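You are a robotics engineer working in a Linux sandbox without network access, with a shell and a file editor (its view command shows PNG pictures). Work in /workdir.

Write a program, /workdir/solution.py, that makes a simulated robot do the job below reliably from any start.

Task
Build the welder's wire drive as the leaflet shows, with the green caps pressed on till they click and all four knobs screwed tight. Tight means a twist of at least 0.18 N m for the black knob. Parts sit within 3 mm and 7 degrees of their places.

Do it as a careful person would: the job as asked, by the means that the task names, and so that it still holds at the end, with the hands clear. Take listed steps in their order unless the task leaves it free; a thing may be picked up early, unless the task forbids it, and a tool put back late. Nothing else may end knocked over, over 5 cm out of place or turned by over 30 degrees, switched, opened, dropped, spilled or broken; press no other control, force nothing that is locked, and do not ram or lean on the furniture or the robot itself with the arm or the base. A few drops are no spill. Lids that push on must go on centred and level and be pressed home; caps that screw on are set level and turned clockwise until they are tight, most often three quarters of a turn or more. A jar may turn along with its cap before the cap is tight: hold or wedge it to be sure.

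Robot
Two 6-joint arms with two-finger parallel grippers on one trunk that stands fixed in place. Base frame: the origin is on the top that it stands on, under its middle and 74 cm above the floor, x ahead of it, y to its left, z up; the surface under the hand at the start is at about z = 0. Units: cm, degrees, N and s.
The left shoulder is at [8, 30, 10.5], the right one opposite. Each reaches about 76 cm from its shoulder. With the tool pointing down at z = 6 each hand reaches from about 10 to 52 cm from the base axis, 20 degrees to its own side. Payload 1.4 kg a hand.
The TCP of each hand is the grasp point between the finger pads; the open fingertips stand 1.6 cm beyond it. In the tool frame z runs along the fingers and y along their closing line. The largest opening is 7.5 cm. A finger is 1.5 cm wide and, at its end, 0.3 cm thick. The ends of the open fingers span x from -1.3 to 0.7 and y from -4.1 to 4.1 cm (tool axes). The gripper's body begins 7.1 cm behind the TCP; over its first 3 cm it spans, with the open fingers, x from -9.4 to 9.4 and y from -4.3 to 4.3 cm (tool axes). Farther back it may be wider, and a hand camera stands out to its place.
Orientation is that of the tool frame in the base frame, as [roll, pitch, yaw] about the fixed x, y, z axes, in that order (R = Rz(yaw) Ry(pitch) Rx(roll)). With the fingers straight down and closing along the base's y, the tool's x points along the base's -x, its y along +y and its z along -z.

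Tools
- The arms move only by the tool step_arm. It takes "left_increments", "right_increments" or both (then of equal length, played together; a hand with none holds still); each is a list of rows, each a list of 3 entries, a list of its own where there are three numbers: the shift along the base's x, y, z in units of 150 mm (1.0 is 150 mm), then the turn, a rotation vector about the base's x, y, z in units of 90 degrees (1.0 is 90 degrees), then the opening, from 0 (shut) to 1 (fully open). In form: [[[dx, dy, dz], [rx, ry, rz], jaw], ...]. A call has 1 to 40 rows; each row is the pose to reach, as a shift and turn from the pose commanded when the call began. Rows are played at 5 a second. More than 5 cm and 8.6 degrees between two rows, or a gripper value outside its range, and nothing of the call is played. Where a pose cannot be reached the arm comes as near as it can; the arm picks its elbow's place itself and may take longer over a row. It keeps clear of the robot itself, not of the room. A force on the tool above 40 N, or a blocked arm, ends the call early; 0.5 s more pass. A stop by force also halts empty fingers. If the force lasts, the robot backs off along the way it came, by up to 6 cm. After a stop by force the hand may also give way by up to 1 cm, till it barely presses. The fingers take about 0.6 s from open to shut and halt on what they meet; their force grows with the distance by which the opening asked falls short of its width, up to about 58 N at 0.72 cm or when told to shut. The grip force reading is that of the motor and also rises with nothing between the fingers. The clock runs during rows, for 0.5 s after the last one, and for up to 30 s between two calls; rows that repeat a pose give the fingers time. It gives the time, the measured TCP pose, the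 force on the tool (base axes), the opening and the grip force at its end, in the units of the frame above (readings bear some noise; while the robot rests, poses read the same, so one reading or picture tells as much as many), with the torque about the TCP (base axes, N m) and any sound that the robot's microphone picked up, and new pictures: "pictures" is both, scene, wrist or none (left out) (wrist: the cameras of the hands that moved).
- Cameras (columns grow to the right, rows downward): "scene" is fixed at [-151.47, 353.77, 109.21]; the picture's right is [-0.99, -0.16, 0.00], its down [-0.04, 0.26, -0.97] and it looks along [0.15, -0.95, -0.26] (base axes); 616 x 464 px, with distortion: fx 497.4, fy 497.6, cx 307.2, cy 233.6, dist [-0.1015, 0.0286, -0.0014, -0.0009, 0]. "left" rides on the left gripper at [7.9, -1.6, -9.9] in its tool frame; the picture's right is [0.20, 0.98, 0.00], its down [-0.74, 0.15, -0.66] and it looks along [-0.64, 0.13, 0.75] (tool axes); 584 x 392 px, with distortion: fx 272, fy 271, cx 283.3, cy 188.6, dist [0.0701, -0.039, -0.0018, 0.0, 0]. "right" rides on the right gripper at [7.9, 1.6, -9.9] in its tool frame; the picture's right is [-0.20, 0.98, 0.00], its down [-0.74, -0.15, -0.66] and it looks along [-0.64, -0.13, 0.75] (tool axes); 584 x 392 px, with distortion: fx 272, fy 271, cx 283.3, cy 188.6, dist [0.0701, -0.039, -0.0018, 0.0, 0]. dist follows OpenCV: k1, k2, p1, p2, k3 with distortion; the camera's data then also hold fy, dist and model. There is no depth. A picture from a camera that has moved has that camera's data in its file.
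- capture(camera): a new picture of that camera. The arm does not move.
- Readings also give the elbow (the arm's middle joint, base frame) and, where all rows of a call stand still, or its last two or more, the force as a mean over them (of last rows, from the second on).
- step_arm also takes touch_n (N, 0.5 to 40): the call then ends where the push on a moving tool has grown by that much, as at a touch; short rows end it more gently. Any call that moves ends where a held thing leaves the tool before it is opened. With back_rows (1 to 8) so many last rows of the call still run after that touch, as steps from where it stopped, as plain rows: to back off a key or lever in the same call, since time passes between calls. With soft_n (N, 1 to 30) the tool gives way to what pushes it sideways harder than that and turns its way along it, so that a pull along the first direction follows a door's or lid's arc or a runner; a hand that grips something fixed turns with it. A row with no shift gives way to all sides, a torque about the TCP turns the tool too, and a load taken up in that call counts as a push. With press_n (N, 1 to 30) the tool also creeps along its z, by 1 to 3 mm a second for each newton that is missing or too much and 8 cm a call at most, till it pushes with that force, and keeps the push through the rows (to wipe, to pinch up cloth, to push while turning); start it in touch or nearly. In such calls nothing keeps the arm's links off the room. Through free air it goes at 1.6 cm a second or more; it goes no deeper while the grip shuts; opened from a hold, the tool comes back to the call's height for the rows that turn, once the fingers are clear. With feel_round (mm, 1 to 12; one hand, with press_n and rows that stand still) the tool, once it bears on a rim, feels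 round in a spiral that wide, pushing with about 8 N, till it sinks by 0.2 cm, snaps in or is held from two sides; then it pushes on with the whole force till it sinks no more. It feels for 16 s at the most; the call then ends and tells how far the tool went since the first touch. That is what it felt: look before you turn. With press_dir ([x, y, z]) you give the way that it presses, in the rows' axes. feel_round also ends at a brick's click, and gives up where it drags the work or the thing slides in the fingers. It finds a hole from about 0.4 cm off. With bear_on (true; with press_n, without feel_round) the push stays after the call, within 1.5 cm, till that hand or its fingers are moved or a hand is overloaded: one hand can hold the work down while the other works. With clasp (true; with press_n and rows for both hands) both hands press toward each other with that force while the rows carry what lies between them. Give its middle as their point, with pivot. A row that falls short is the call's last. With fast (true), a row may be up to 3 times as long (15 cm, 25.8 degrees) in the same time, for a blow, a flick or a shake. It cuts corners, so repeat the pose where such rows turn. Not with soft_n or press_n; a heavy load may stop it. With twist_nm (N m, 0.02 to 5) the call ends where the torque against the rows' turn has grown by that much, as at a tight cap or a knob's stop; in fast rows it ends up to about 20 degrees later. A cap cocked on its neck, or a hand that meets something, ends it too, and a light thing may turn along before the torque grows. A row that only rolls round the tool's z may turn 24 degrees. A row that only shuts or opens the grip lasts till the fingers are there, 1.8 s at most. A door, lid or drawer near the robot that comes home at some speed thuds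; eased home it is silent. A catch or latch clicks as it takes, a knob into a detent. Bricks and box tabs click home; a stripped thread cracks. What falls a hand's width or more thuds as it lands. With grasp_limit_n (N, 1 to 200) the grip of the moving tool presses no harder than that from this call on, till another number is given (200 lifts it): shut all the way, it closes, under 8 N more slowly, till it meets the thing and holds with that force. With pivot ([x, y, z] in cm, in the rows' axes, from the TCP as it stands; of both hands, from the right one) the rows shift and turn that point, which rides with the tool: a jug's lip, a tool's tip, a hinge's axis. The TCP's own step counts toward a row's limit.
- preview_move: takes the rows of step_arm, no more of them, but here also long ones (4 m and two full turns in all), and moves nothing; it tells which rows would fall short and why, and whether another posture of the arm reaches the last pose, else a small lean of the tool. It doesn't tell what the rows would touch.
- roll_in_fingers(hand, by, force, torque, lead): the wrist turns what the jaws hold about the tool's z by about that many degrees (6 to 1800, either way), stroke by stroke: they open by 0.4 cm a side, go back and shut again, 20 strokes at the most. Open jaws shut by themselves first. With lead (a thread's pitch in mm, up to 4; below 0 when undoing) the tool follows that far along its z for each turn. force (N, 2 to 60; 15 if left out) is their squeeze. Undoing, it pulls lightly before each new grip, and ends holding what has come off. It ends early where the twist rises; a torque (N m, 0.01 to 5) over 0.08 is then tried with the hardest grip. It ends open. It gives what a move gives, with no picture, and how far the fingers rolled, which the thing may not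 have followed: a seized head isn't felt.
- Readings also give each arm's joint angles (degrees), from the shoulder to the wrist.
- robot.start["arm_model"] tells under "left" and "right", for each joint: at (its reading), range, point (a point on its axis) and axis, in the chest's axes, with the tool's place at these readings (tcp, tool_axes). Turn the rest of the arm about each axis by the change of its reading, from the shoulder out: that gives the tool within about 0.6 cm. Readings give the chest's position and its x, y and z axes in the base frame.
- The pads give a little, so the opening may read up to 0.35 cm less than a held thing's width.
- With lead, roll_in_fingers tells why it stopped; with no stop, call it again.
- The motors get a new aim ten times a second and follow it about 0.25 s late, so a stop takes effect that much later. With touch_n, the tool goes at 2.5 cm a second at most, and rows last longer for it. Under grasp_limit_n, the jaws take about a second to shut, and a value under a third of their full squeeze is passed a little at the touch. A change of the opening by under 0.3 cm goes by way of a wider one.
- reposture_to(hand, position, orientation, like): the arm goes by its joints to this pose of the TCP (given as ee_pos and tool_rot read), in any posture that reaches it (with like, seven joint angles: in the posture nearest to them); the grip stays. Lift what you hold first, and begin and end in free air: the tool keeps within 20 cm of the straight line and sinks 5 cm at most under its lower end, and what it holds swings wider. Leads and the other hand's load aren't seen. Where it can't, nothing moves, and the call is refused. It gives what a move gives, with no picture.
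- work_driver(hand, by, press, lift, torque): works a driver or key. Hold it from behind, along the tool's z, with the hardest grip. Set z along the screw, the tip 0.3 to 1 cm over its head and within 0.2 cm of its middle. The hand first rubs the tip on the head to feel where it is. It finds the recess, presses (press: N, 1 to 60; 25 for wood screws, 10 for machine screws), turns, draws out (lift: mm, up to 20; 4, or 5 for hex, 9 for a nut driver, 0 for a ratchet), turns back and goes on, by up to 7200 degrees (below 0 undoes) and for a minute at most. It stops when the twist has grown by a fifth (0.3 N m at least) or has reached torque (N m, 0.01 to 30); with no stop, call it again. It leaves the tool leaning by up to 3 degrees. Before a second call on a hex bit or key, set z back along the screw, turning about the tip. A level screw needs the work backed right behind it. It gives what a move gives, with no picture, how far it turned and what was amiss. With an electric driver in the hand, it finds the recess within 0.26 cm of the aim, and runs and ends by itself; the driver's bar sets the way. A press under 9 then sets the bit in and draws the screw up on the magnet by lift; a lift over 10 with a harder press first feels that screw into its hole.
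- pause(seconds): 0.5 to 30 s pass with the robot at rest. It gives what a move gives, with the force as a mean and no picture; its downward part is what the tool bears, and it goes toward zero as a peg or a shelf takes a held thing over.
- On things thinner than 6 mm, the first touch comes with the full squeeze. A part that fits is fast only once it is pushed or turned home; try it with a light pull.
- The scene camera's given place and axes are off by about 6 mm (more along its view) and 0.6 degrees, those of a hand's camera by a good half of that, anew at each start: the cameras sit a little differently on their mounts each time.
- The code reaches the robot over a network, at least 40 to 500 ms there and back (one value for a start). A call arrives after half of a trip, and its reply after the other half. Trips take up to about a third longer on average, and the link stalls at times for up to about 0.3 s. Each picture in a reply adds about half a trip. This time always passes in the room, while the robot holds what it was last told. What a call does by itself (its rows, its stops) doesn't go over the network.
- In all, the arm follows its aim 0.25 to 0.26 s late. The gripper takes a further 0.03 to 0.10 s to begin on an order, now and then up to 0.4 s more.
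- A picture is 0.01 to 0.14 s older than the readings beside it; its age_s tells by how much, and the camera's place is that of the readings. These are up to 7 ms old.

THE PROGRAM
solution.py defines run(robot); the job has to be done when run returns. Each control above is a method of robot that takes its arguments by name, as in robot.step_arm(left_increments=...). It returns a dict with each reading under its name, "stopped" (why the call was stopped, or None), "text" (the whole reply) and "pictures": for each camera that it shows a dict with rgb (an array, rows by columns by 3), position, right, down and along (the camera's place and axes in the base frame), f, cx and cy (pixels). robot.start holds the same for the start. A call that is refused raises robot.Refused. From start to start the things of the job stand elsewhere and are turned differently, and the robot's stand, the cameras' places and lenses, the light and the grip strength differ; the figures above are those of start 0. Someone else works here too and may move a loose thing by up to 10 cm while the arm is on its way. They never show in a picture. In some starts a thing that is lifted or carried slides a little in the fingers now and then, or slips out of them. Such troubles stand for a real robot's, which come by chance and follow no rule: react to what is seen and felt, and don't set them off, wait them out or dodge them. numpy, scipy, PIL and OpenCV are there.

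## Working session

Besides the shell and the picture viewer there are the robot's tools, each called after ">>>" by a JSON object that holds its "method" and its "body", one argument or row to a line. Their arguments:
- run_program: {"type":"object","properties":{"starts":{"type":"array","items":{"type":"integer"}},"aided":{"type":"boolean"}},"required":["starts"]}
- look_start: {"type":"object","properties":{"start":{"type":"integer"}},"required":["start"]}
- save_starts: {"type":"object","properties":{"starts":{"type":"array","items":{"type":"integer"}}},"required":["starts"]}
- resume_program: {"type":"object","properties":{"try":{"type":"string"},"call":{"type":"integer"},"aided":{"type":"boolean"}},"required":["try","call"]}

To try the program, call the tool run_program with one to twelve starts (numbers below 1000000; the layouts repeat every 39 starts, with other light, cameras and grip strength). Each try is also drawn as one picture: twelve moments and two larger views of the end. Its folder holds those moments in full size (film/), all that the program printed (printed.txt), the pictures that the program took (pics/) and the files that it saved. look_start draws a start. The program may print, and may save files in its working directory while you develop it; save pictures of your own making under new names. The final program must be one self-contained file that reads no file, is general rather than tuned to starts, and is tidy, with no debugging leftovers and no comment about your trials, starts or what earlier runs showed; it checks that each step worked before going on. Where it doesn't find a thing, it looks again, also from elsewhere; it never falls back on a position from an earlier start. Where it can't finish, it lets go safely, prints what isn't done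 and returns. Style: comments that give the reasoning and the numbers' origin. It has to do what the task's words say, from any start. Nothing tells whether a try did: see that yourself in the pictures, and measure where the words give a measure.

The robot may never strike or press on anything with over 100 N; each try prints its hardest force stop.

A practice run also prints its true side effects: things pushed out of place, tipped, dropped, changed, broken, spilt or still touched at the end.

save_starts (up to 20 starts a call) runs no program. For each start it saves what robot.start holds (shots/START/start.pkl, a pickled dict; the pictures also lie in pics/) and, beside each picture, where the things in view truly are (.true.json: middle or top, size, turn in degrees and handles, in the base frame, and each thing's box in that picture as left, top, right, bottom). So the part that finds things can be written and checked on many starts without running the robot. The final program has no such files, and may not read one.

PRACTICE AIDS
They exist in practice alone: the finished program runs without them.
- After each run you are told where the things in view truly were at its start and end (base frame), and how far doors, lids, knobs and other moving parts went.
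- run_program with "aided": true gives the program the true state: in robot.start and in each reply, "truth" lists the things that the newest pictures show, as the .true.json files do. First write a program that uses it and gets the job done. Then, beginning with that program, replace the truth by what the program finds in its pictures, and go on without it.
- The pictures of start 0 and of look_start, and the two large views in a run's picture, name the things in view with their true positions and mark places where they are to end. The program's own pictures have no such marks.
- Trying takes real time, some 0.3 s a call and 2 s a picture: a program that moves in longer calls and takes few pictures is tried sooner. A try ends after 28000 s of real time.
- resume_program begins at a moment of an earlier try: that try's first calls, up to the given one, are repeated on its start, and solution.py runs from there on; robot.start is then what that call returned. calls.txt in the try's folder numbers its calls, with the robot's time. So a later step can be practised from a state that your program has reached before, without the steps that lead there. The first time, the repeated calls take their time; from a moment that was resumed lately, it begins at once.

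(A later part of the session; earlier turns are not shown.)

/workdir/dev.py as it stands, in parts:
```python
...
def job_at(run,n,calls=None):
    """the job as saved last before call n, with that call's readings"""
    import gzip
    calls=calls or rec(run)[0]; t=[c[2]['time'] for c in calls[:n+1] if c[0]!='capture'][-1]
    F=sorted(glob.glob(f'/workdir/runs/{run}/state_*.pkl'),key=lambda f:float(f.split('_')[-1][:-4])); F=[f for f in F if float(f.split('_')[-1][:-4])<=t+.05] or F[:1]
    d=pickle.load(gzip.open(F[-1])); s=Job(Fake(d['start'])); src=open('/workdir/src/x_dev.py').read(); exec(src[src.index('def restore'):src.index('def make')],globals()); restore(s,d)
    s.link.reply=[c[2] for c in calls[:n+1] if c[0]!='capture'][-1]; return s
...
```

```bash
cd /workdir; for r in $(ls -d runs/03[6-8]*); do echo $r; grep -E "approach|at grasp|TROUBLE|RESULT|set down|END|search" $r/log.txt | cut -c1-130 | head -24; done
```

```text
runs/036_start128
2 624s c3 TROUBLE the roller is not where it was
4 632s c5 approach roller [ 33.66 -78.71   1.14] 0 right cost 4.4 lean 15 score 17.9 [0.86 2.25] False 
10 641s c5   at grasp [-0.05  0.03 -0.05]
29 664s c6   RESULT roller sup 0.55 off 0.04 turn 1.2 
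29 664s c6 search roller
33 678s c8 approach roller [ 32.92 -17.8    1.46] 0 right cost 3.0 lean 8 score 16.4 [0.71 0.66] False 
37 684s c8   at grasp [ 0.01 -0.02 -0.02]
55 704s c10   RESULT roller sup 0.59 off 0.08 turn 2.4 
57 734s c25 approach cap [ 46.38 -71.68   1.77] 0 right cost 4.9 lean 23 score 10.9 [0.38 1.26] False 
64 743s c25   at grasp [ 0.08  0.01 -0.17]
88 811s c47 TROUBLE there is no way to take the cap
90 863s c68 TROUBLE there is no way to take the cap
    if s.last['time']-s.r.start['time']>LIMIT or open('log.txt').read().count('TROUBLE')>TROUBLES: raise RuntimeError('dev limit')
90 863s c68 END 15
runs/037_start140
0 234s c1 search arm
2 238s c3 search arm
4 246s c4 search arm
6 249s c5 search arm
8 259s c7 search arm
10 264s c8 search arm
12 268s c9 search arm
16 278s c12 approach arm [ 58.9  -72.71   1.12] 0 right cost 15.6 lean 53 score 2.4 [0.81 1.62] True 
22 286s c12   at grasp [-0.03  0.02 -0.01]
30 302s c13   set down [19.98  3.9   0.15] [ 0.07  0.27 -0.04] [0.0, -1.1, 1.5]
36 312s c14 approach arm [21.96  2.05  1.53] 0 right cost 3.4 lean 15 score 12.6 [0.37 6.79] False 
39 316s c14   at grasp [-0.01 -0.01  0.02]
42 321s c15 TROUBLE the arm is not in the fingers as it should be
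43 322s c15 search arm
45 325s c15 search arm
47 332s c17 search arm
49 335s c18 search arm
51 340s c20 search arm
55 352s c22 approach arm [23.13  4.09  0.86] 2 right cost 13.6 lean 3 score 10.2 [0.46 0.45] True 
60 359s c22   at grasp [-0.    0.02 -0.88]
62 362s c22 TROUBLE the fingers missed the arm
64 367s c25 approach arm [23.44  4.08  0.88] 2 right cost 16.4 lean 8 score 15.6 [0.31 0.18] True 
68 372s c25   at grasp [-0.04  0.   -0.08]
72 385s c26 TROUBLE the right arm was stopped on its way: stopped in row 37 (right hand): the held thing left the tool; the comman
runs/038_start147
2 592s c3 approach yellow [47.65  0.23  1.11] 1 right cost 24.1 lean 38 score 3.7 [0.65 1.86] True 
7 600s c3   at grasp [0.05 0.02 0.04]
15 612s c3   set down [10.9  -7.98  0.79] [-0.11  0.37  0.2 ] [-0.3, -0.7, 3.5]
21 621s c5 approach yellow [12.23 -7.65  0.59] 1 right cost 17.0 lean 7 score 10.3 [0.22 1.62] True 
26 629s c5   at grasp [0.1  0.05 0.06]
34 645s c5   set down [ 13.28 -59.35   0.75] [-0.02  0.31  0.15] [-1.9, -2.6, 4.2]
40 658s c6 approach yellow [ 12.15 -59.54   0.77] 1 right cost 12.3 lean 45 score 11.9 [0.31 0.98] True 
46 666s c6   at grasp [-0.01  0.13 -0.01]
55 683s c7   set down [ 11.74 -60.31   0.31] [0.02 0.04 0.25] [-0.7, -4.0, 0.3]
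61 692s c7 approach yellow [ 12.13 -59.72   1.32] 0 right cost 4.6 lean 7 score 15.0 [0.36 6.61] False 
68 702s c8   at grasp [ 0.06 -0.1   0.01]
85 726s c9   RESULT yellow sup 0.58 off 0.10 turn 0.3 
87 731s c10 approach orange [ 32.68 -53.16   2.23] 0 right cost 5.4 lean 15 score 10.8 [0.19 0.33] False 
96 744s c10   at grasp [ 0.03  0.02 -0.  ]
119 778s c11   RESULT orange sup 0.55 off 0.05 turn 2.9 
121 784s c13 approach steel [ 34.11 -10.02   1.51] 0 right cost 5.2 lean 8 score 11.7 [0.23 2.69] False 
127 793s c13   at grasp [ 0.04 -0.11  0.03]
145 816s c14   RESULT steel sup 0.55 off 0.04 turn 1.7 
    if s.last['time']-s.r.start['time']>LIMIT or open('log.txt').read().count('TROUBLE')>TROUBLES: raise RuntimeError('dev limit')
145 816s c14 END 11
```

```bash
cd /workdir && awk '$1>=55' runs/036_start128/log.txt | cut -c1-170 | head -30; echo; awk '$1>=16' runs/037_start140/log.txt | cut -c1-170 | head -64
```

```text
55 704s c10   body sup 0.52 [-0.03  0.02  0.01] [ 0.29 -0.04  0.13]
55 704s c10   carrier sup 0.68 len 421 [-0.01  0.24 -0.02]
55 704s c10   RESULT roller sup 0.59 off 0.08 turn 2.4 
55 704s c10 STATE 703.9 call 55
57 734s c25 approach cap [ 46.38 -71.68   1.77] 0 right cost 4.9 lean 23 score 10.9 [0.38 1.26] False 
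64 743s c25   at grasp [ 0.08  0.01 -0.17]
67 746s c25   hold w 1.50 sup [0.46 0.35 0.47] [-0.14 -0.02 -0.17] [ 0.02  0.16 -0.01]
67 746s c25 fit_in cost 1.7 lean 23 [-16. -14. 119.  48. 102.  25.]
69 750s c25   hold w 1.50 sup [0.48 0.5 ] [ 0.03 -0.01 -0.03] [ 0.01 -0.06 -0.  ]
69 750s c25   body sup 0.55 [-0.01  0.07  0.  ] [-0.1   0.11  0.  ]
69 750s c25   part [0.23 0.29 1.82] tilt 0.9 
69 750s c25   carrier sup 0.58 len 129 [-0.02 -0.2   0.  ]
74 756s c25   above [0.01 0.02 1.17]
75 758s c25   down -0.03 [-0.   -0.02  0.37] [0.6, -0.4, 1.6]
76 758s c25   hold w 1.50 sup [0.6  0.61] [ 0.01 -0.   -0.  ] [ 0. -0. -0.]
76 758s c25   body sup 0.55 [-0.04  0.04  0.03] [-0.03  0.04 -0.2 ]
76 758s c25   part [-0.01 -0.05  0.35] tilt 0.3 
76 758s c26   carrier sup 0.55 len 76 [-0.02 -0.31  0.  ]
78 759s c26   hold w 1.50 sup [0.57 0.59] [ 0.    0.   -0.02] [ 0.   -0.05  0.  ]
78 759s c26   body sup 0.54 [0.02 0.04 0.02] [ 0.01  0.12 -0.04]
78 759s c26   part [0.17 0.2  1.92] tilt 0.6 
78 759s c26   carrier sup 0.59 len 154 [-0.02 -0.2   0.01]
80 762s c26   above [-0.01  0.02  1.24]
81 763s c26   down 0.04 [-0.01 -0.01  0.12] [-0.8, -0.7, 0.7]
82 764s c26    >> None | heard: snap
82 764s c26   down -0.40 [-0.05  0.01 -0.1 ] [-2.6, 0.0, 2.6]
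86 769s c26 STATE 769.3 call 160
88 811s c47 TROUBLE there is no way to take the cap
88 811s c47 STATE 810.9 call 289
90 863s c68 TROUBLE there is no way to take the cap

16 278s c12 approach arm [ 58.9  -72.71   1.12] 0 right cost 15.6 lean 53 score 2.4 [0.81 1.62] True 
22 286s c12   at grasp [-0.03  0.02 -0.01]
25 289s c12   hold w 0.68 sup [0.63 0.63] [ 0.06  0.01 -0.03] [ 0.55  0.11 -0.48]
28 299s c13   hold w 0.68 sup [0.71 0.73] [ 0.02  0.   -0.02] [-0.35 -0.41 -0.22]
30 302s c13   set down [19.98  3.9   0.15] [ 0.07  0.27 -0.04] [0.0, -1.1, 1.5]
34 306s c13 STATE 306.5 call 34
36 312s c14 approach arm [21.96  2.05  1.53] 0 right cost 3.4 lean 15 score 12.6 [0.37 6.79] False 
39 316s c14   at grasp [-0.01 -0.01  0.02]
41 321s c14    >> stopped in row 5 (right hand): the held thing left the tool; the commanded pose is now the measured one | 
42 321s c15   hold w 0.00 sup [0.11 0.11] [ 0.25 -0.06 -0.09] [-0.7  -0.46 -1.69]
42 321s c15 TROUBLE the arm is not in the fingers as it should be
43 322s c15 LOST arm [22.38  1.49  5.78]
43 322s c15 search arm
45 325s c15 search arm
47 332s c17 search arm
49 335s c18 search arm
51 340s c20 search arm
55 352s c22 approach arm [23.13  4.09  0.86] 2 right cost 13.6 lean 3 score 10.2 [0.46 0.45] True 
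60 359s c22   at grasp [-0.    0.02 -0.88]
62 362s c22 TROUBLE the fingers missed the arm
62 362s c22 STATE 361.7 call 68
64 367s c25 approach arm [23.44  4.08  0.88] 2 right cost 16.4 lean 8 score 15.6 [0.31 0.18] True 
68 372s c25   at grasp [-0.04  0.   -0.08]
71 376s c26   hold w 0.65 sup [0.74 0.74] [-0.06 -0.    0.29] [-0.14  0.16  0.28]
72 385s c26    >> stopped in row 37 (right hand): the held thing left the tool; the commanded pose is now the measured one | 
72 385s c26 TROUBLE the right arm was stopped on its way: stopped in row 37 (right hand): the held thing left the tool; the commanded pose is now the measured one
73 386s c26 LOST arm [ 11.83 -63.8    3.79]
73 386s c26 search arm
77 393s c28 approach arm [ 12.33 -62.49   0.95] 1 right cost 13.5 lean 15 score 11.4 [0.14 0.62] True 
82 399s c28   at grasp [ 0.03 -0.02  0.12]
85 403s c28   hold w 2.08 sup [0.65 0.65] [ 0.02 -0.02  0.06] [-0.19 -0.88 -0.28]
87 410s c29   hold w 2.08 sup [0.64 0.72] [-0.08  0.01  0.07] [-1.89 -1.05  0.23]
89 413s c29   set down [12.5  -6.68  0.92] [ 0.01  0.02 -0.18] [0.4, -1.0, 3.6]
93 418s c29 STATE 417.7 call 110
95 421s c30 approach arm [13.82 -4.38  0.91] 1 right cost 10.8 lean 30 score 10.1 [0.48 3.7 ] True 
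98 425s c30   at grasp [ 0. -0.  0.]
101 428s c30   hold w 2.08 sup [0.67 0.67] [ 0.13 -0.01  0.16] [ 0.15 -0.55  0.38]
103 436s c31   hold w 2.08 sup [0.56 0.56] [-0.04  0.   -0.02] [-0.34 -0.01 -0.2 ]
105 439s c31   set down [  9.96 -65.9    0.26] [-0.01 -0.2   0.12] [-0.3, -0.5, 2.5]
109 444s c31 STATE 444.0 call 127
111 449s c32 approach arm [ 11.84 -64.07   1.57] 0 right cost 3.3 lean 15 score 14.3 [0.39 6.71] False 
114 454s c32   at grasp [ 0.08 -0.04  0.08]
117 457s c32   hold w 2.11 sup [0.61 0.61] [-0.09  0.    0.05] [0.05 0.32 0.25]
117 457s c32 fit_in cost 1.0 lean 15 [-39.  16.  93.  53.  94.  19.]
119 462s c33   hold w 2.11 sup [0.64 0.64] [-0.   -0.    0.01] [ 0.04  0.04 -0.03]
119 462s c33   body sup 0.60 [ 0.03 -0.02 -0.1 ] [0.26 0.44 0.11]
119 462s c33   part [0.09 0.18 5.  ] tilt 0.6 
124 467s c33   above [ 0.05 -0.01  4.1 ]
125 468s c33   down 2.90 [0.05 0.05 3.07] [4.1, -3.3, 1.6]
126 469s c33   down 1.70 [-0.01 -0.01  1.87] [0.0, -0.6, -0.6]
127 471s c33   down 0.50 [0.03 0.06 0.62] [3.5, -3.7, 2.4]
128 472s c33   down -0.40 [-0.03  0.   -0.  ] [0.4, -0.5, 3.0]
129 472s c33   hold w 2.11 sup [0.59 0.59] [ 0.   -0.   -0.01] [-0.07 -0.06  0.03]
129 472s c33   body sup 0.53 [ 0.01 -0.07 -0.11] [-0.11  0.19 -0.19]
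129 472s c33   part [ 0.03 -0.06  0.01] tilt 0.3 
134 477s c33   body sup 0.56 [ 0.03 -0.07 -0.04] [-0.02  0.21 -0.06]
134 477s c33   RESULT arm sup 0.63 off 0.05 turn 0.4 
134 477s c33 Traceback (most recent call last):
  File "solution.py", line 2308, in run
    try: s.build(); print('ALL DONE')
         ~~~~~~~^^
  File "solution.py", line 2203, in build
    save_state(self)
    ~~~~~~~~~~^^^^^^
```

```bash
cd /workdir && python see.py 037_start140 16 25 27 36 42 55 64 71 75
```

```text
(no output)
```

View /workdir/pics/m.png

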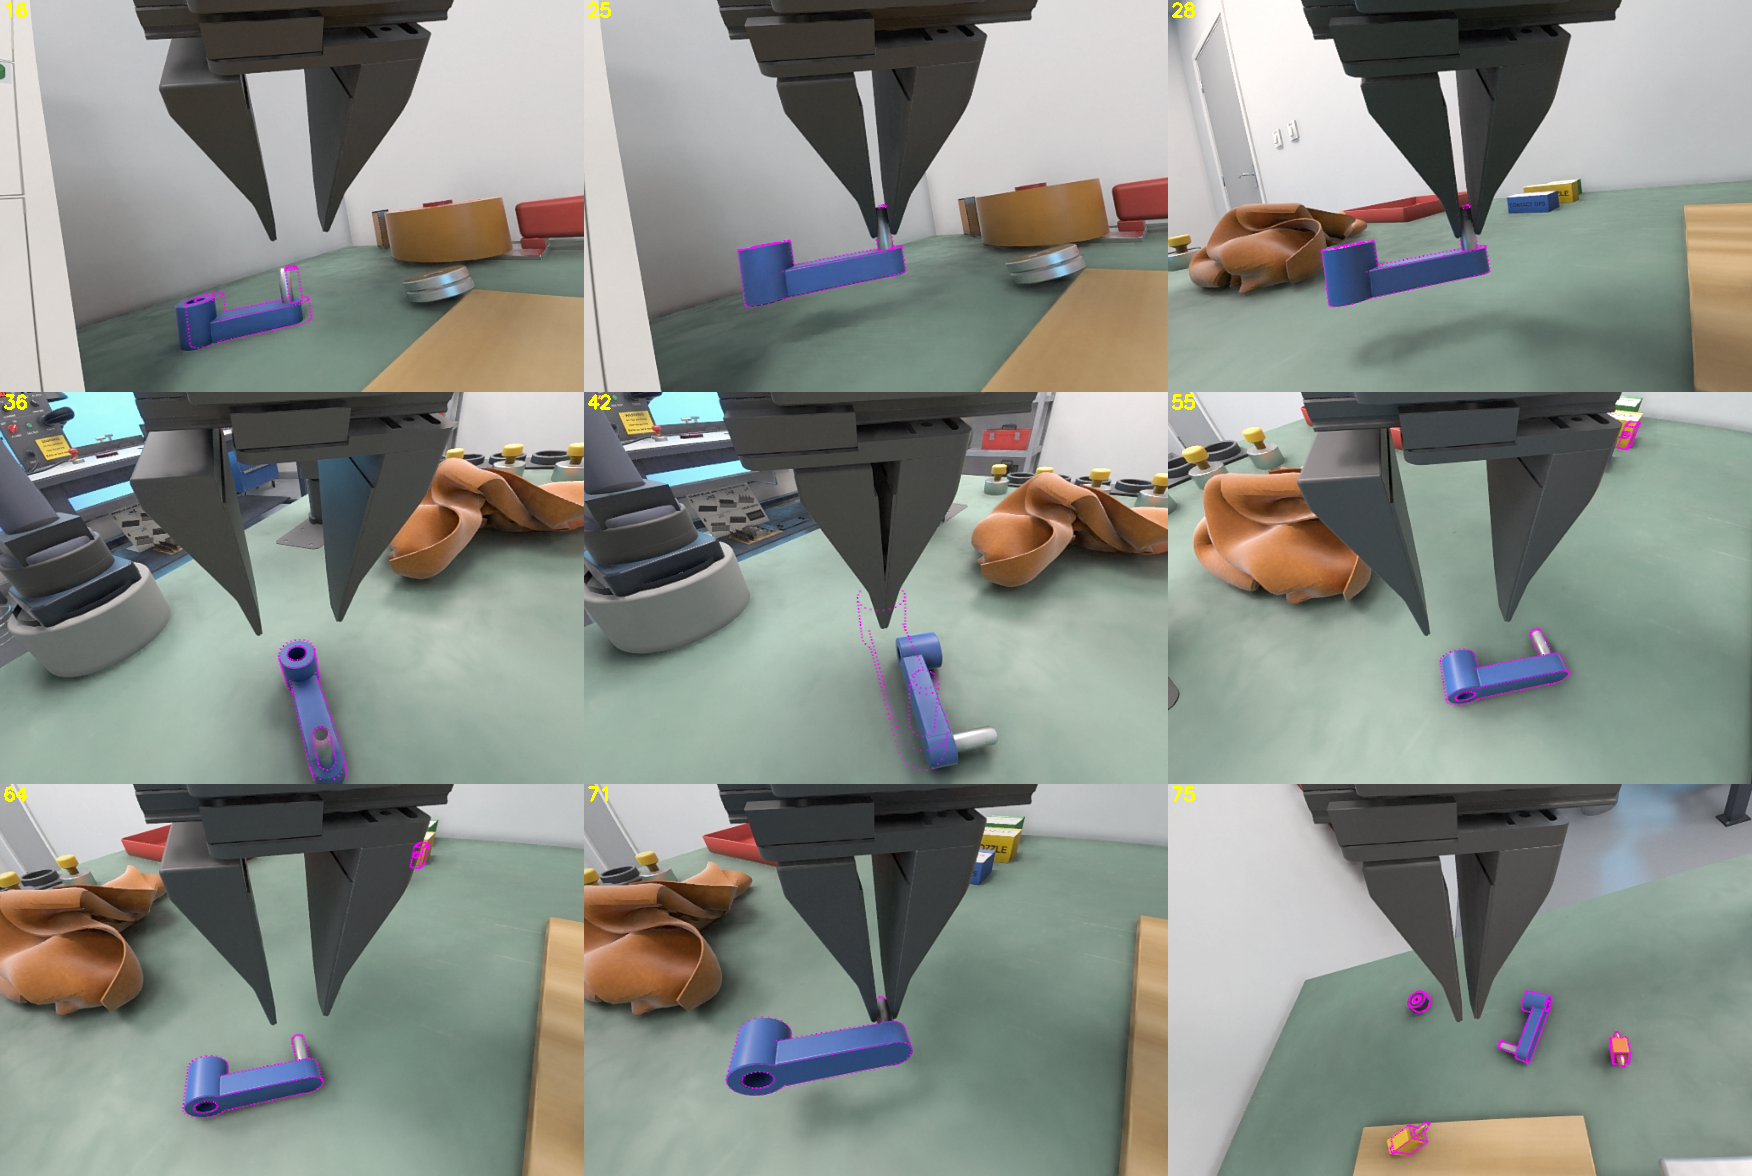

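```bash
cd /workdir && cat t60.py; python see.py 036_start128 88 90; python t60.py 036_start128 87 cap
```

```text
"""t60.py run n kind : stance cost of every hold at the part, at low caution, and routes"""
from dev import *
run,n,kind=sys.argv[1:4]; s=job_at(run,int(n)); b=s.bench; H=holds(kind)
seat=[x for x in s.seats if x.kind==kind and not x.part][0]
if seat.on and not seat.on.part: seat.on.part=Part('arm',seat.on.pose(b.body))
for p in [p for p in b.loose if p.kind==kind]:
  for b.caution in 1,.7:
    r=Route(b,s.arms,p,None); r2=Route(b,s.arms,p,seat); print(p.middle,p.rest,'caution',b.caution,'hand',r.cost,'seat',r2.cost)
    out=[]
    for a in range(len(s.arms)):
        for h in np.flatnonzero(least_strain(s.arms,kind,r.poses,True,1)[1,a]<np.inf):
            c,T,o=r.stance(1,a,h)
            if c<np.inf: out.append((round(c,1),s.arms[a].name,H.widths[h],H.risks[h],round(angle(T[:3,2],-Z)),s.arms[a].calibration.inverse(T).round(),H.above_table[:,:,h].any(1)))
    for o in sorted(out,key=lambda o:o[0])[:4]: print('   ',*o)
[ 14.08 -37.3    0.66] 0 caution 1 hand 12.306451441778805 seat 14.944904802904482
    7.3 right 1.8 3.0 14 [-56. -23. 149.  61.  86. -43.] [False False False]
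    7.6 right 1.8 3.0 12 [-64. -31. 150.  62.  82. -50.] [ True False False]
    7.8 right 1.8 3.0 19 [-50. -15. 147.  60.  89. -37.] [False False False]
    10.1 right 1.6 0.4 15 [-29. -26. 151.  61.  97. -28.] [ True False False]
[ 14.08 -37.3    0.66] 0 caution 0.7 hand 10.16224899793355 seat 11.616140792481518
    7.1 right 1.8 3.0 19 [-50. -15. 147.  60.  89. -37.] [False False False]
    7.2 right 1.8 3.0 14 [-56. -23. 149.  61.  86. -43.] [False False False]
    7.5 right 1.8 3.0 12 [-64. -31. 150.  62.  82. -50.] [ True False False]
    8.2 right 1.6 0.0 15 [-29. -26. 152.  60.  97. -28.] [ True False False]
```

View /workdir/pics/m.png

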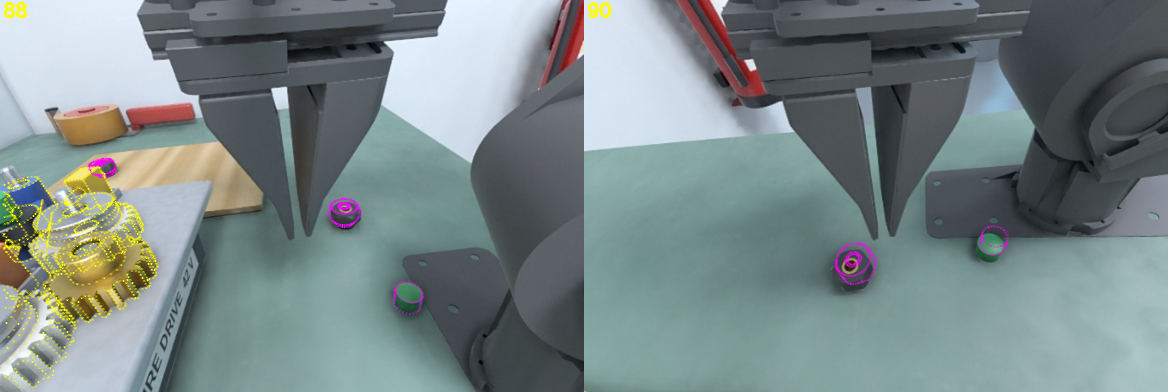

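```bash
cd /workdir && ls -d runs/*_start11 runs/*_start50 runs/*_start89 2>/dev/null; for r in runs/*_start11 runs/*_start50; do echo $r; grep -E "cap" $r/log.txt | cut -c1-150 | head -8; done; sed -n 165,170p runs/036_start128/calls.txt | cut -c1-300; cat src/h_ways.py | sed -n 1,45p
```

```text
runs/022_start50
runs/023_start50
runs/024_start50
runs/025_start50
runs/026_start50
runs/027_start50
runs/028_start50
runs/029_start50
runs/030_start50
runs/031_start50
runs/*_start11
runs/022_start50
429 709s c57 TROUBLE there is no way to take the cap
431 715s c61 TROUBLE there is no way to take the cap
433 721s c65 TROUBLE there is no way to take the cap
435 726s c66 TROUBLE the cap is not where it was
435 726s c66 search cap
439 739s c68 approach cap [ 45.77 -71.76   1.62] 0 right cost 4.5 lean 15 score 6.2 [0.28 0.15] False TRUE [ 0.01  0.53 -0.02] tilt 0 yaw 157.0
459 765s c69   RESULT cap sup 0.81 off 0.04 turn 0.4 TRUE [-0.01 -0.07  0.01] tilt 0 yaw -155.0
459 765s c69 search cap
runs/023_start50
runs/024_start50
0 702s c1 SURVEY ['right'] ['cap'] 5 0
3 729s c21 search cap
8 758s c41 search cap
10 761s c41 search cap
14 777s c49 approach cap [ 13.82 -37.55   0.66] 0 right cost 32.4 lean 38 score 7.5 [1.26 1.59] True TRUE [0.09 0.46 0.04] tilt 0 yaw 16.0
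runs/025_start50
0 702s c1 SURVEY ['right'] ['cap'] 5 0
2 711s c6 TROUBLE there is no way to take the cap
4 718s c10 TROUBLE there is no way to take the cap
6 726s c14 TROUBLE there is no way to take the cap
6 726s c14 search cap
10 741s c19 TROUBLE there is no way to take the cap
12 748s c23 TROUBLE there is no way to take the cap
14 754s c27 TROUBLE there is no way to take the cap
runs/026_start50
0 702s c1 SURVEY ['right'] ['cap'] 5 0
4 731s c23 approach cap [ 13.95 -37.14   0.67] 0 right cost 40.7 lean 19 score 5.6 [0.12 1.21] True TRUE [-0.05  0.05  0.03] tilt 0 yaw 16.0
7 734s c23 TROUBLE the fingers missed the cap
7 734s c23 search cap
11 747s c30 approach cap [ 13.96 -37.11   0.66] 0 right cost 30.8 lean 19 score 7.6 [0.42 0.15] True TRUE [-0.05  0.03  0.04] tilt 0 yaw 16.0
14 751s c30 TROUBLE the fingers missed the cap
16 766s c43 search cap
21 786s c55 approach cap [ 13.96 -37.18   0.68] 0 right cost 61.3 lean 19 score 7.6 [0.15 0.46] True TRUE [-0.06  0.09  0.02] tilt 0 yaw 16.0
runs/027_start50
0 702s c1 SURVEY ['right'] ['cap'] 5 0
2 711s c6 approach cap [ 13.91 -37.19   0.68] 0 right cost 17.8 lean 19 score 6.2 [0.17 0.24] True TRUE [-0.01  0.1   0.02] tilt 0 yaw 16.0
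5 715s c6 TROUBLE the fingers missed the cap
8 732s c21 approach cap [ 14.03 -37.18   0.66] 0 right cost 25.9 lean 19 score 11.4 [0.11 0.52] True TRUE [-0.12  0.1   0.04] tilt 0 yaw 16.0
11 736s c21 TROUBLE the fingers missed the cap
11 736s c21 search cap
14 740s c21 search cap
18 751s c24 approach cap [ 45.92 -72.78   0.97] 0 right cost 9.0 lean 29 score 6.4 [1.11 6.27] False TRUE [-0.09  1.55  0.63] tilt 0 yaw 157.0
runs/028_start50
0 702s c1 SURVEY ['right'] ['cap'] 5 0
2 732s c10 TROUBLE there is no way to take the cap
4 758s c18 TROUBLE there is no way to take the cap
6 786s c25 TROUBLE there is no way to take the cap
6 786s c25 search cap
10 818s c33 TROUBLE there is no way to take the cap
12 842s c41 TROUBLE there is no way to take the cap
14 866s c50 TROUBLE there is no way to take the cap
runs/029_start50
runs/030_start50
0 702s c1 SURVEY ['right'] ['cap'] 5 0
2 732s c10 TROUBLE there is no way to take the cap
4 763s c19 TROUBLE there is no way to take the cap
6 795s c27 TROUBLE there is no way to take the cap
6 795s c28 search cap
10 839s c37 approach cap [ 13.89 -37.08   0.67] 0 right cost 20.4 lean 19 score 8.5 [0.19 0.21] True TRUE [ 0.01 -0.01  0.03] tilt 0 yaw 16.0
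13 843s c37 TROUBLE the fingers missed the cap
15 878s c46 TROUBLE there is no way to take the cap
runs/031_start50
0 702s c1 SURVEY ['right'] ['cap'] 5 0
2 731s c10 TROUBLE there is no way to take the cap
4 763s c18 TROUBLE there is no way to take the cap
6 805s c26 approach cap [ 13.88 -37.11   0.69] 0 right cost 20.4 lean 19 score 6.5 [0.19 0.89] True TRUE [0.02 0.02 0.01] tilt 0 yaw 16.0
9 809s c26 TROUBLE the fingers missed the cap
9 809s c26 search cap
13 836s c35 TROUBLE there is no way to take the cap
15 861s c43 approach cap [ 14.01 -37.13   0.67] 0 right cost 18.7 lean 19 score 8.2 [0.36 0.01] True TRUE [-0.11  0.04  0.03] tilt 0 yaw 16.0
165 322.4 s step_arm
166 324.1 s step_arm
167 324.2 s capture
168 330.2 s step_arm
169 330.3 s capture
170 331.7 s step_arm


# ----------------------------------------------------------------------------
# Planning: ways through free air, and places to look from.
# ----------------------------------------------------------------------------
PARK = np.array([0, -29, 84, 50, 90, 0.0])  # joint angles with the hand high up and drawn in
STRETCHED = 40  # with the elbow straighter than this, the calibration is off by a cm or more


@functools.lru_cache(maxsize=None)
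def trunk_balls(other):
    """The feet of the arms and of the mast between them, that mast, and the other arm, which is parked whenever this one works."""
    feet = np.vstack([box([x], side * other.model.base[1] + np.array([-y, y]), [z])
                      for side in (1, -1) for x, y, z in ((6, 6.9, 3), (2.6, 4.4, 0.5))] + [circle(1.3, 1.7, 4)])
    mast = box([-1.5], [0], np.arange(7, 60, 4))
    points, radii = other.balls(PARK, 7, as_read=True)
    return np.vstack([feet, mast, points[radii > 1]]), np.r_[[4.4] * len(feet), [3.9] * len(mast), radii[radii > 1] + 1.5]


def own_room(bench, arm, postures, width):
    """The clearance from the rest of the robot, which it guards by its readings. The sizes are fitted to its refusals."""
    points, radii = arm.balls(postures, width + 1.2, as_read=True)
    trunk, sizes = trunk_balls(bench.arms[arm is bench.arms[0]])
    rest = np.hstack([points[:, :4], np.broadcast_to(trunk, (len(points), *trunk.shape))])
    moving = np.r_[ELBOW + 2:HAND, HAND:len(radii) - COARSE:3, -COARSE:0]  # a third of the fine finger balls will do
    apart = np.array([cdist(one[moving], other) for one, other in zip(points, rest)])
    apart[:, radii[moving] < 0.8, 4:12] += 1.0  # it lets the fingers' blades come that much nearer to the arms' feet
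    return (apart - radii[moving, None] - np.r_[radii[:4], sizes]).min((1, 2))


def free_room(bench, arm, postures, width):
    """The least clearance of the arm, and of what it holds, in each posture."""
    points, radii = arm.bulk(postures, round(width))
    if arm.held:
        load = apply(arm.calibration.forward(postures) @ inv(arm.hold), arm.held.shape.corners[::5])
        points, radii = np.hstack([points, load]), np.r_[radii, np.zeros(load.shape[1])]
    room = np.minimum(bench.clearance(points, reach=8), bench.floor.above_ground(points)) - radii
    return np.minimum(room.min(1), own_room(bench, arm, postures, round(width)) + 0.5)


def plan_way(bench, arm, end, width, room=2.5):
    """The corners of a short way to a posture that keeps `room` from everything, except near its ends.

    The wrist cannot keep the fingers upright high above the table, so the way rises at the shoulder.
    """grep: runs/*_start11/log.txt: No such file or directory
```

```bash
cd /workdir && cut -c1-260 runs/031_start50/log.txt | grep -v STATE | sed -n 4,30p; cat src/x_prev3.py; ls runs/029_start50 runs/023_start50; python - <<'EOF'
from dev import *
s=job_at('036_start128',87)
m=s.arms[0].model
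print({k:v for k,v in vars(m).items() if k in('ranges','range','limits','points','base')})
EOF
sed -n '/^class Kinematics/,$p' src/a_geom.py
```

```text
6 805s c26 approach cap [ 13.88 -37.11   0.69] 0 right cost 20.4 lean 19 score 6.5 [0.19 0.89] True TRUE [0.02 0.02 0.01] tilt 0 yaw 16.0
7 807s c26    >> None | right hand out of reach, approached as far as the arm can: row 2 (row 2: the arm would meet the robot's body; short by 0.5 cm and 0.0 degrees)
7 807s c26   at grasp [-0.11 -0.12 -3.41]
9 809s c26 TROUBLE the fingers missed the cap
9 809s c26 search cap
13 836s c35 TROUBLE there is no way to take the cap
15 861s c43 approach cap [ 14.01 -37.13   0.67] 0 right cost 18.7 lean 19 score 8.2 [0.36 0.01] True TRUE [-0.11  0.04  0.03] tilt 0 yaw 16.0
16 863s c43    >> None | right hand out of reach, approached as far as the arm can: row 3 (row 3: the arm would meet the robot's body; short by 1.1 cm and 0.0 degrees)
16 863s c43   at grasp [-0.09 -0.17 -2.82]
18 865s c43 TROUBLE the fingers missed the cap
20 902s c52 approach cap [ 14.01 -37.29   0.68] 0 right cost 39.5 lean 38 score 9.8 [0.16 0.41] True TRUE [-0.1   0.21  0.02] tilt 0 yaw 16.0
26 911s c52   at grasp [ 0.38  0.12 -0.35]
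28 914s c52    >> None | right hand out of reach, approached as far as the arm can: row 6 (row 6: the arm would meet the robot's body; short by 1.2 cm and 0.0 degrees)
29 914s c52   hold w 1.46 sup 0.57 0.58 [ 0.4  -0.08  0.11] [-0.89 -0.72  1.  ]
31 923s c52   hold w 1.46 sup 0.67 0.71 [-0.02 -0.    0.04] [ 0.58  0.52 -1.02]
34 928s c52   set down [ 27.79 -62.69   1.72] [ 0.39 -0.07  0.03] [-1.4, 0.5, 0.8]
40 941s c54 approach cap [ 28.33 -62.29   1.76] 1 right cost 6.9 lean 45 score 8.4 [ 0.5  30.68] True TRUE [-0.07 -0.03 -0.06] tilt 90 yaw -20.0
42 948s c55 approach cap [ 28.62 -62.33   1.61] 1 right cost 11.6 lean 45 score 8.4 [0.34 0.98] True TRUE [-0.36  0.02  0.09] tilt 90 yaw -20.0
44 952s c55   at grasp [ 2.29 -2.25 -3.3 ]
46 955s c55 TROUBLE the fingers missed the cap
48 958s c55 approach cap [ 45.91 -71.77   1.54] 0 right cost 4.9 lean 23 score 9.2 [0.56 0.53] False TRUE [-0.12  0.54  0.06] tilt 0 yaw 157.0
53 966s c55   at grasp [-0.69 -0.06  0.22]
55 969s c55 TROUBLE the fingers missed the cap
57 974s c56 approach cap [ 45.82 -71.83   1.63] 0 right cost 5.0 lean 15 score 12.5 [0.14 0.99] False TRUE [-0.03  0.59 -0.03] tilt 0 yaw 158.0
61 980s c57   at grasp [0.05 0.08 0.08]
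64 984s c57   hold w 1.51 sup 0.63 0.63 [ 0.14 -0.01 -0.08] [-0.08 -0.13  0.03]
64 984s c57 fit_in cost 1.2 lean 15 [-25. -13. 122.  62.  75.  94.]
LIMIT,TROUBLES=2900,14
def run(robot):
    s=make(robot,Job); b=s.bench; arm=s.arms[0]; p=min([p for p in b.loose if p.kind=='cap'],key=lambda p:p.middle[0]); H=holds('cap'); out=[]
    p.T=shifted(p.T,np.array([13.91,-37.1,.69])-p.middle)
    s.travel(arm,np.array([-40,-5,110,70,90,0.]),2.4)
    T=(p.T@H.grasps).reshape(-1,4,4); R=np.tile(H.risks,len(H.grasps)); Q=arm.calibration.inverse(T); ok=(arm.model.margin(Q)>2)&(T[:,2,2]<-.6); T,Q,R=T[ok],Q[ok],R[ok]
    own=own_room(b,arm,Q,2); pts,r=arm.bulk(Q,2.4); room=(b.clearance(pts,p,7)-r-np.minimum(.3*r,.35)); sunk=np.maximum((1.3*r-b.floor.above_ground(pts,.5))*(1+r),0).max(1)
    for k in np.flatnonzero((own>-.7)&(room.min(1)>-2)&(sunk<.9))[:250]:
        t=SPY.r.preview_move(**arm.rows(arm.calibration.inverse(np.array([shifted(T[k],(5,-3,1)),T[k]])),2.4))['text']
        log('every' in t,Q[k].round(),f'lean {angle(T[k,:3,2],-Z):.0f} own {own[k]:.1f} room {room[k].min():.1f}@{room[k].argmin()} risk {R[k]}',re.findall('short by.*?deg',t))
runs/023_start50:
calls.txt
film
film.png
log.txt
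pics
printed.txt
probe.pkl
rec.pkl
solution.py

runs/029_start50:
calls.txt
film
film.png
log.txt
pics
printed.txt
rec.pkl
solution.py
{'range': array([[-148.,  173.],
       [ -88.,  118.],
       [   2.,  175.],
       [ -88.,   88.],
       [   2.,  178.],
       [-118.,  118.]]), 'points': array([[  5.99, -30.  ,   6.4 ],
       [  7.99, -29.98,  10.49],
       [ 18.64, -29.89,  34.65],
       [ 43.71, -29.69,  37.46],
       [ 47.85, -29.66,  30.16],
       [ 43.99, -29.66,  26.53]]), 'base': array([  5.99, -30.  ,   0.  ])}
class Kinematics:
    """One arm: a turntable, three parallel pitch joints, a side swing and a roll."""

    USED = [0, 1, 3, 4, 5, 6]  # the third of the seven listed joints is a dummy

    def __init__(self, model, chest):
        self.at = np.array(model["at"])[self.USED]
        self.range = np.array(model["range"])[self.USED]
        self.points = apply(chest, np.array(model["point"])[self.USED])
        self.axes = unit(np.array(model["axis"])[self.USED] @ chest[:3, :3].T)
        self.tool = chest @ pose(Rotation.from_matrix(np.array(model["tool_axes"]).T).as_matrix(), model["tcp"])
        self.twists = np.zeros((6, 4, 4))
        self.twists[:, :3, :3] = np.cross(np.eye(3), self.axes[:, None])
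        self.twists[:, :3, 3] = np.cross(self.points, self.axes)
        self.base = self.points[0] * [1, 1, 0]
        self.out = np.cross(self.axes[1], Z)
        # The swing and roll axes cross in the wrist point. The fingers stand beside the roll axis.
        wrist = self.points[5] + self.axes[5] * ((self.points[4] - self.points[5]) @ self.axes[5])
        self.wrist = apply(inv(self.tool), wrist)
        # The links as complex numbers in the arm's upright plane.
        flat = [complex((p - self.base) @ self.out, p[2]) for p in (*self.points[1:4], wrist)]
        self.shoulder, self.links = flat[0], np.diff(flat)
        z = self.tool[:3, 2]
        self.slope, self.hinge = (np.arctan2(v[2], v @ self.out) for v in (z, self.axes[4]))
        self.side = np.degrees(np.arcsin(z @ self.axes[1]))
        self.senses = np.sign([self.axes[0, 2], -1, -1, -1, np.cross(self.axes[4], z) @ self.axes[1], self.axes[5] @ z])

    def frames(self, q):
        """The motion of each link from the model's posture to the joint angles q."""
        change = np.radians(np.moveaxis(q - self.at, -1, 0))[..., None, None]
        steps = (np.eye(4) + np.sin(a) * twist + (1 - np.cos(a)) * (twist @ twist) for a, twist in zip(change, self.twists))
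        return list(itertools.accumulate(steps, np.matmul))

    def forward(self, q):
        return self.frames(q)[-1] @ self.tool

    def inverse(self, T):
        """Joint angles for the tool pose T, limits unchecked. Too far a pose gets an elbow out of range."""
        z = T[..., :3, 2]
        wrist = apply(T, self.wrist) - self.base
        out = unit(wrist * [1, 1, 0])
        pitch = np.arctan2(z[..., 2], np.sum(z * out, -1)) - self.slope
        upper, fore, last = self.links
        aim = np.sum(wrist * out, -1) + 1j * wrist[..., 2] - last * np.exp(1j * pitch) - self.shoulder
        bend = (abs(upper) ** 2 + abs(aim) ** 2 - abs(fore) ** 2) / (2 * abs(upper) * abs(aim))
        elbow = abs(upper) * np.exp(1j * (np.angle(aim) + np.arccos(np.clip(bend, -1, 1))))
        lifts = np.degrees([0 * pitch, np.angle(elbow / upper), np.angle((aim - elbow) / fore), pitch])
        side = np.degrees(np.arcsin(np.clip(np.cross(out, z)[..., 2], -1, 1)))
        hinge = out * np.cos(self.hinge + pitch)[..., None] + Z * np.sin(self.hinge + pitch)[..., None]
        roll = heading(self.axes[4] @ self.tool[:3, :3]) - heading(np.sum(hinge[..., None] * T[..., :3, :3], -2))
        changes = np.stack([heading(out) - heading(self.out), *np.diff(lifts, axis=0), side - self.side, roll], -1)
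        q = self.at + wrap(changes) * self.senses
        q[..., 2] = np.where(abs(bend) > 0.995, 270, q[..., 2])
        return q

    def margin(self, q):
        """Degrees left to the nearest joint limit."""
        return np.minimum(q - self.range[:, 0], self.range[:, 1] - q).min(-1)
```

```bash
cd /workdir && sed -n '/^def viewpoints/,$p' src/h_ways.py; sed -n 22,85p src/a_geom.py
```

```text
def viewpoints(bench, arm, points, weights, distances, chance, room=3.0):
    """Random free postures that look at these points, with how well each sees each point (0 for not at all)."""
    count = 1500
    aims = points[chance.choice(len(points), count, p=weights / weights.sum())]
    leans = np.c_[heading(aims - arm.base), -chance.uniform(-10, 55, count), chance.normal(0, 12, count)]
    tools = np.tile(np.eye(4), (count, 1, 1))
    tools[:, :3, :3] = (Rotation.from_euler("ZYX", leans, degrees=True).as_matrix() @ DOWN
                        @ Rotation.from_rotvec(np.outer(chance.uniform(-115, 115, count), Z), degrees=True).as_matrix())
    # The aim goes into that half of the picture which the fingers leave free.
    ahead = apply(arm.mount, np.outer(chance.uniform(*distances, count), unit((0, -0.22, 1))))
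    tools[:, :3, 3] = aims - apply(tools, ahead[:, None])[:, 0]
    postures = arm.calibration.inverse(tools)
    steep = unit(apply(tools, arm.mount[:3, 3]) - aims)[:, 2] > 0.55
    chosen = np.flatnonzero((arm.model.margin(postures) > 4) & steep & (postures[:, 2] > STRETCHED))[:120]
    if len(chosen):
        chosen = chosen[free_room(bench, arm, postures[chosen], arm.opening) > room][:50]
    fingers = gripper(round(arm.opening), arm.mirror), np.eye(4)
    free = ~grown(np.pad(arm.view.seen_from(arm.mount).silhouette(*fingers)[1:-1, 1:-1], 1, constant_values=True), 14)
    result = []
    for n in chosen:
        view = arm.view.seen_from(tools[n] @ arm.mount)
        shown = view.sample(free, points, False) & view.shows(points, [(BULK, bench.body, 0)])
        result.append((postures[n], shown * np.minimum(distances[0] * 1.3 / np.linalg.norm(points - view.eye, axis=1), 1) ** 3))
    return result

def unit(v):
    v = np.asarray(v, float)
    return v / np.maximum(np.linalg.norm(v, axis=-1, keepdims=True), 1e-12)


def norm(v):
    return float(np.linalg.norm(v))


def rot(axis, degrees=1.0):
    return cv2.Rodrigues(np.radians(degrees) * np.asarray(axis, float))[0]


def rotvec(R):
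    return Rotation.from_matrix(R[..., :3, :3]).as_rotvec(degrees=True)


def pose(R=None, p=(0, 0, 0)):
    T = np.eye(4)
    if R is not None:
        T[:3, :3] = R
    T[:3, 3] = p
    return T


inv = np.linalg.inv


def apply(T, points):
    points = np.asarray(points, float)
    return points @ np.swapaxes(T[..., :3, :3], -1, -2) + (T[..., :3, 3] if points.ndim == 1 else T[..., None, :3, 3])


def shifted(T, d):
    T = T.copy()
    T[..., :3, 3] += d
    return T


def turned(T, R, about):
    """T after the rotation R about the point `about`, both in T's parent frame."""
    return pose(R @ T[:3, :3], about + R @ (T[:3, 3] - about))


def angle(a, b):
    return float(np.degrees(np.arccos(np.clip(unit(a) @ unit(b), -1, 1))))


def swing(a, b):
    """The least rotation that takes direction a to direction b."""
    axis = np.cross(a, b)
    if norm(axis) < 1e-9:
        axis = np.cross(a, X if abs(unit(a)[0]) < 0.9 else Y)
    return rot(unit(axis), angle(a, b))


def gap(A, B):
    """Distance and angle between two poses."""
    return norm(A[:3, 3] - B[:3, 3]), norm(rotvec(A[:3, :3] @ B[:3, :3].T))


def blend(A, B, s):
    turn = rotvec(B[:3, :3] @ A[:3, :3].T)
```

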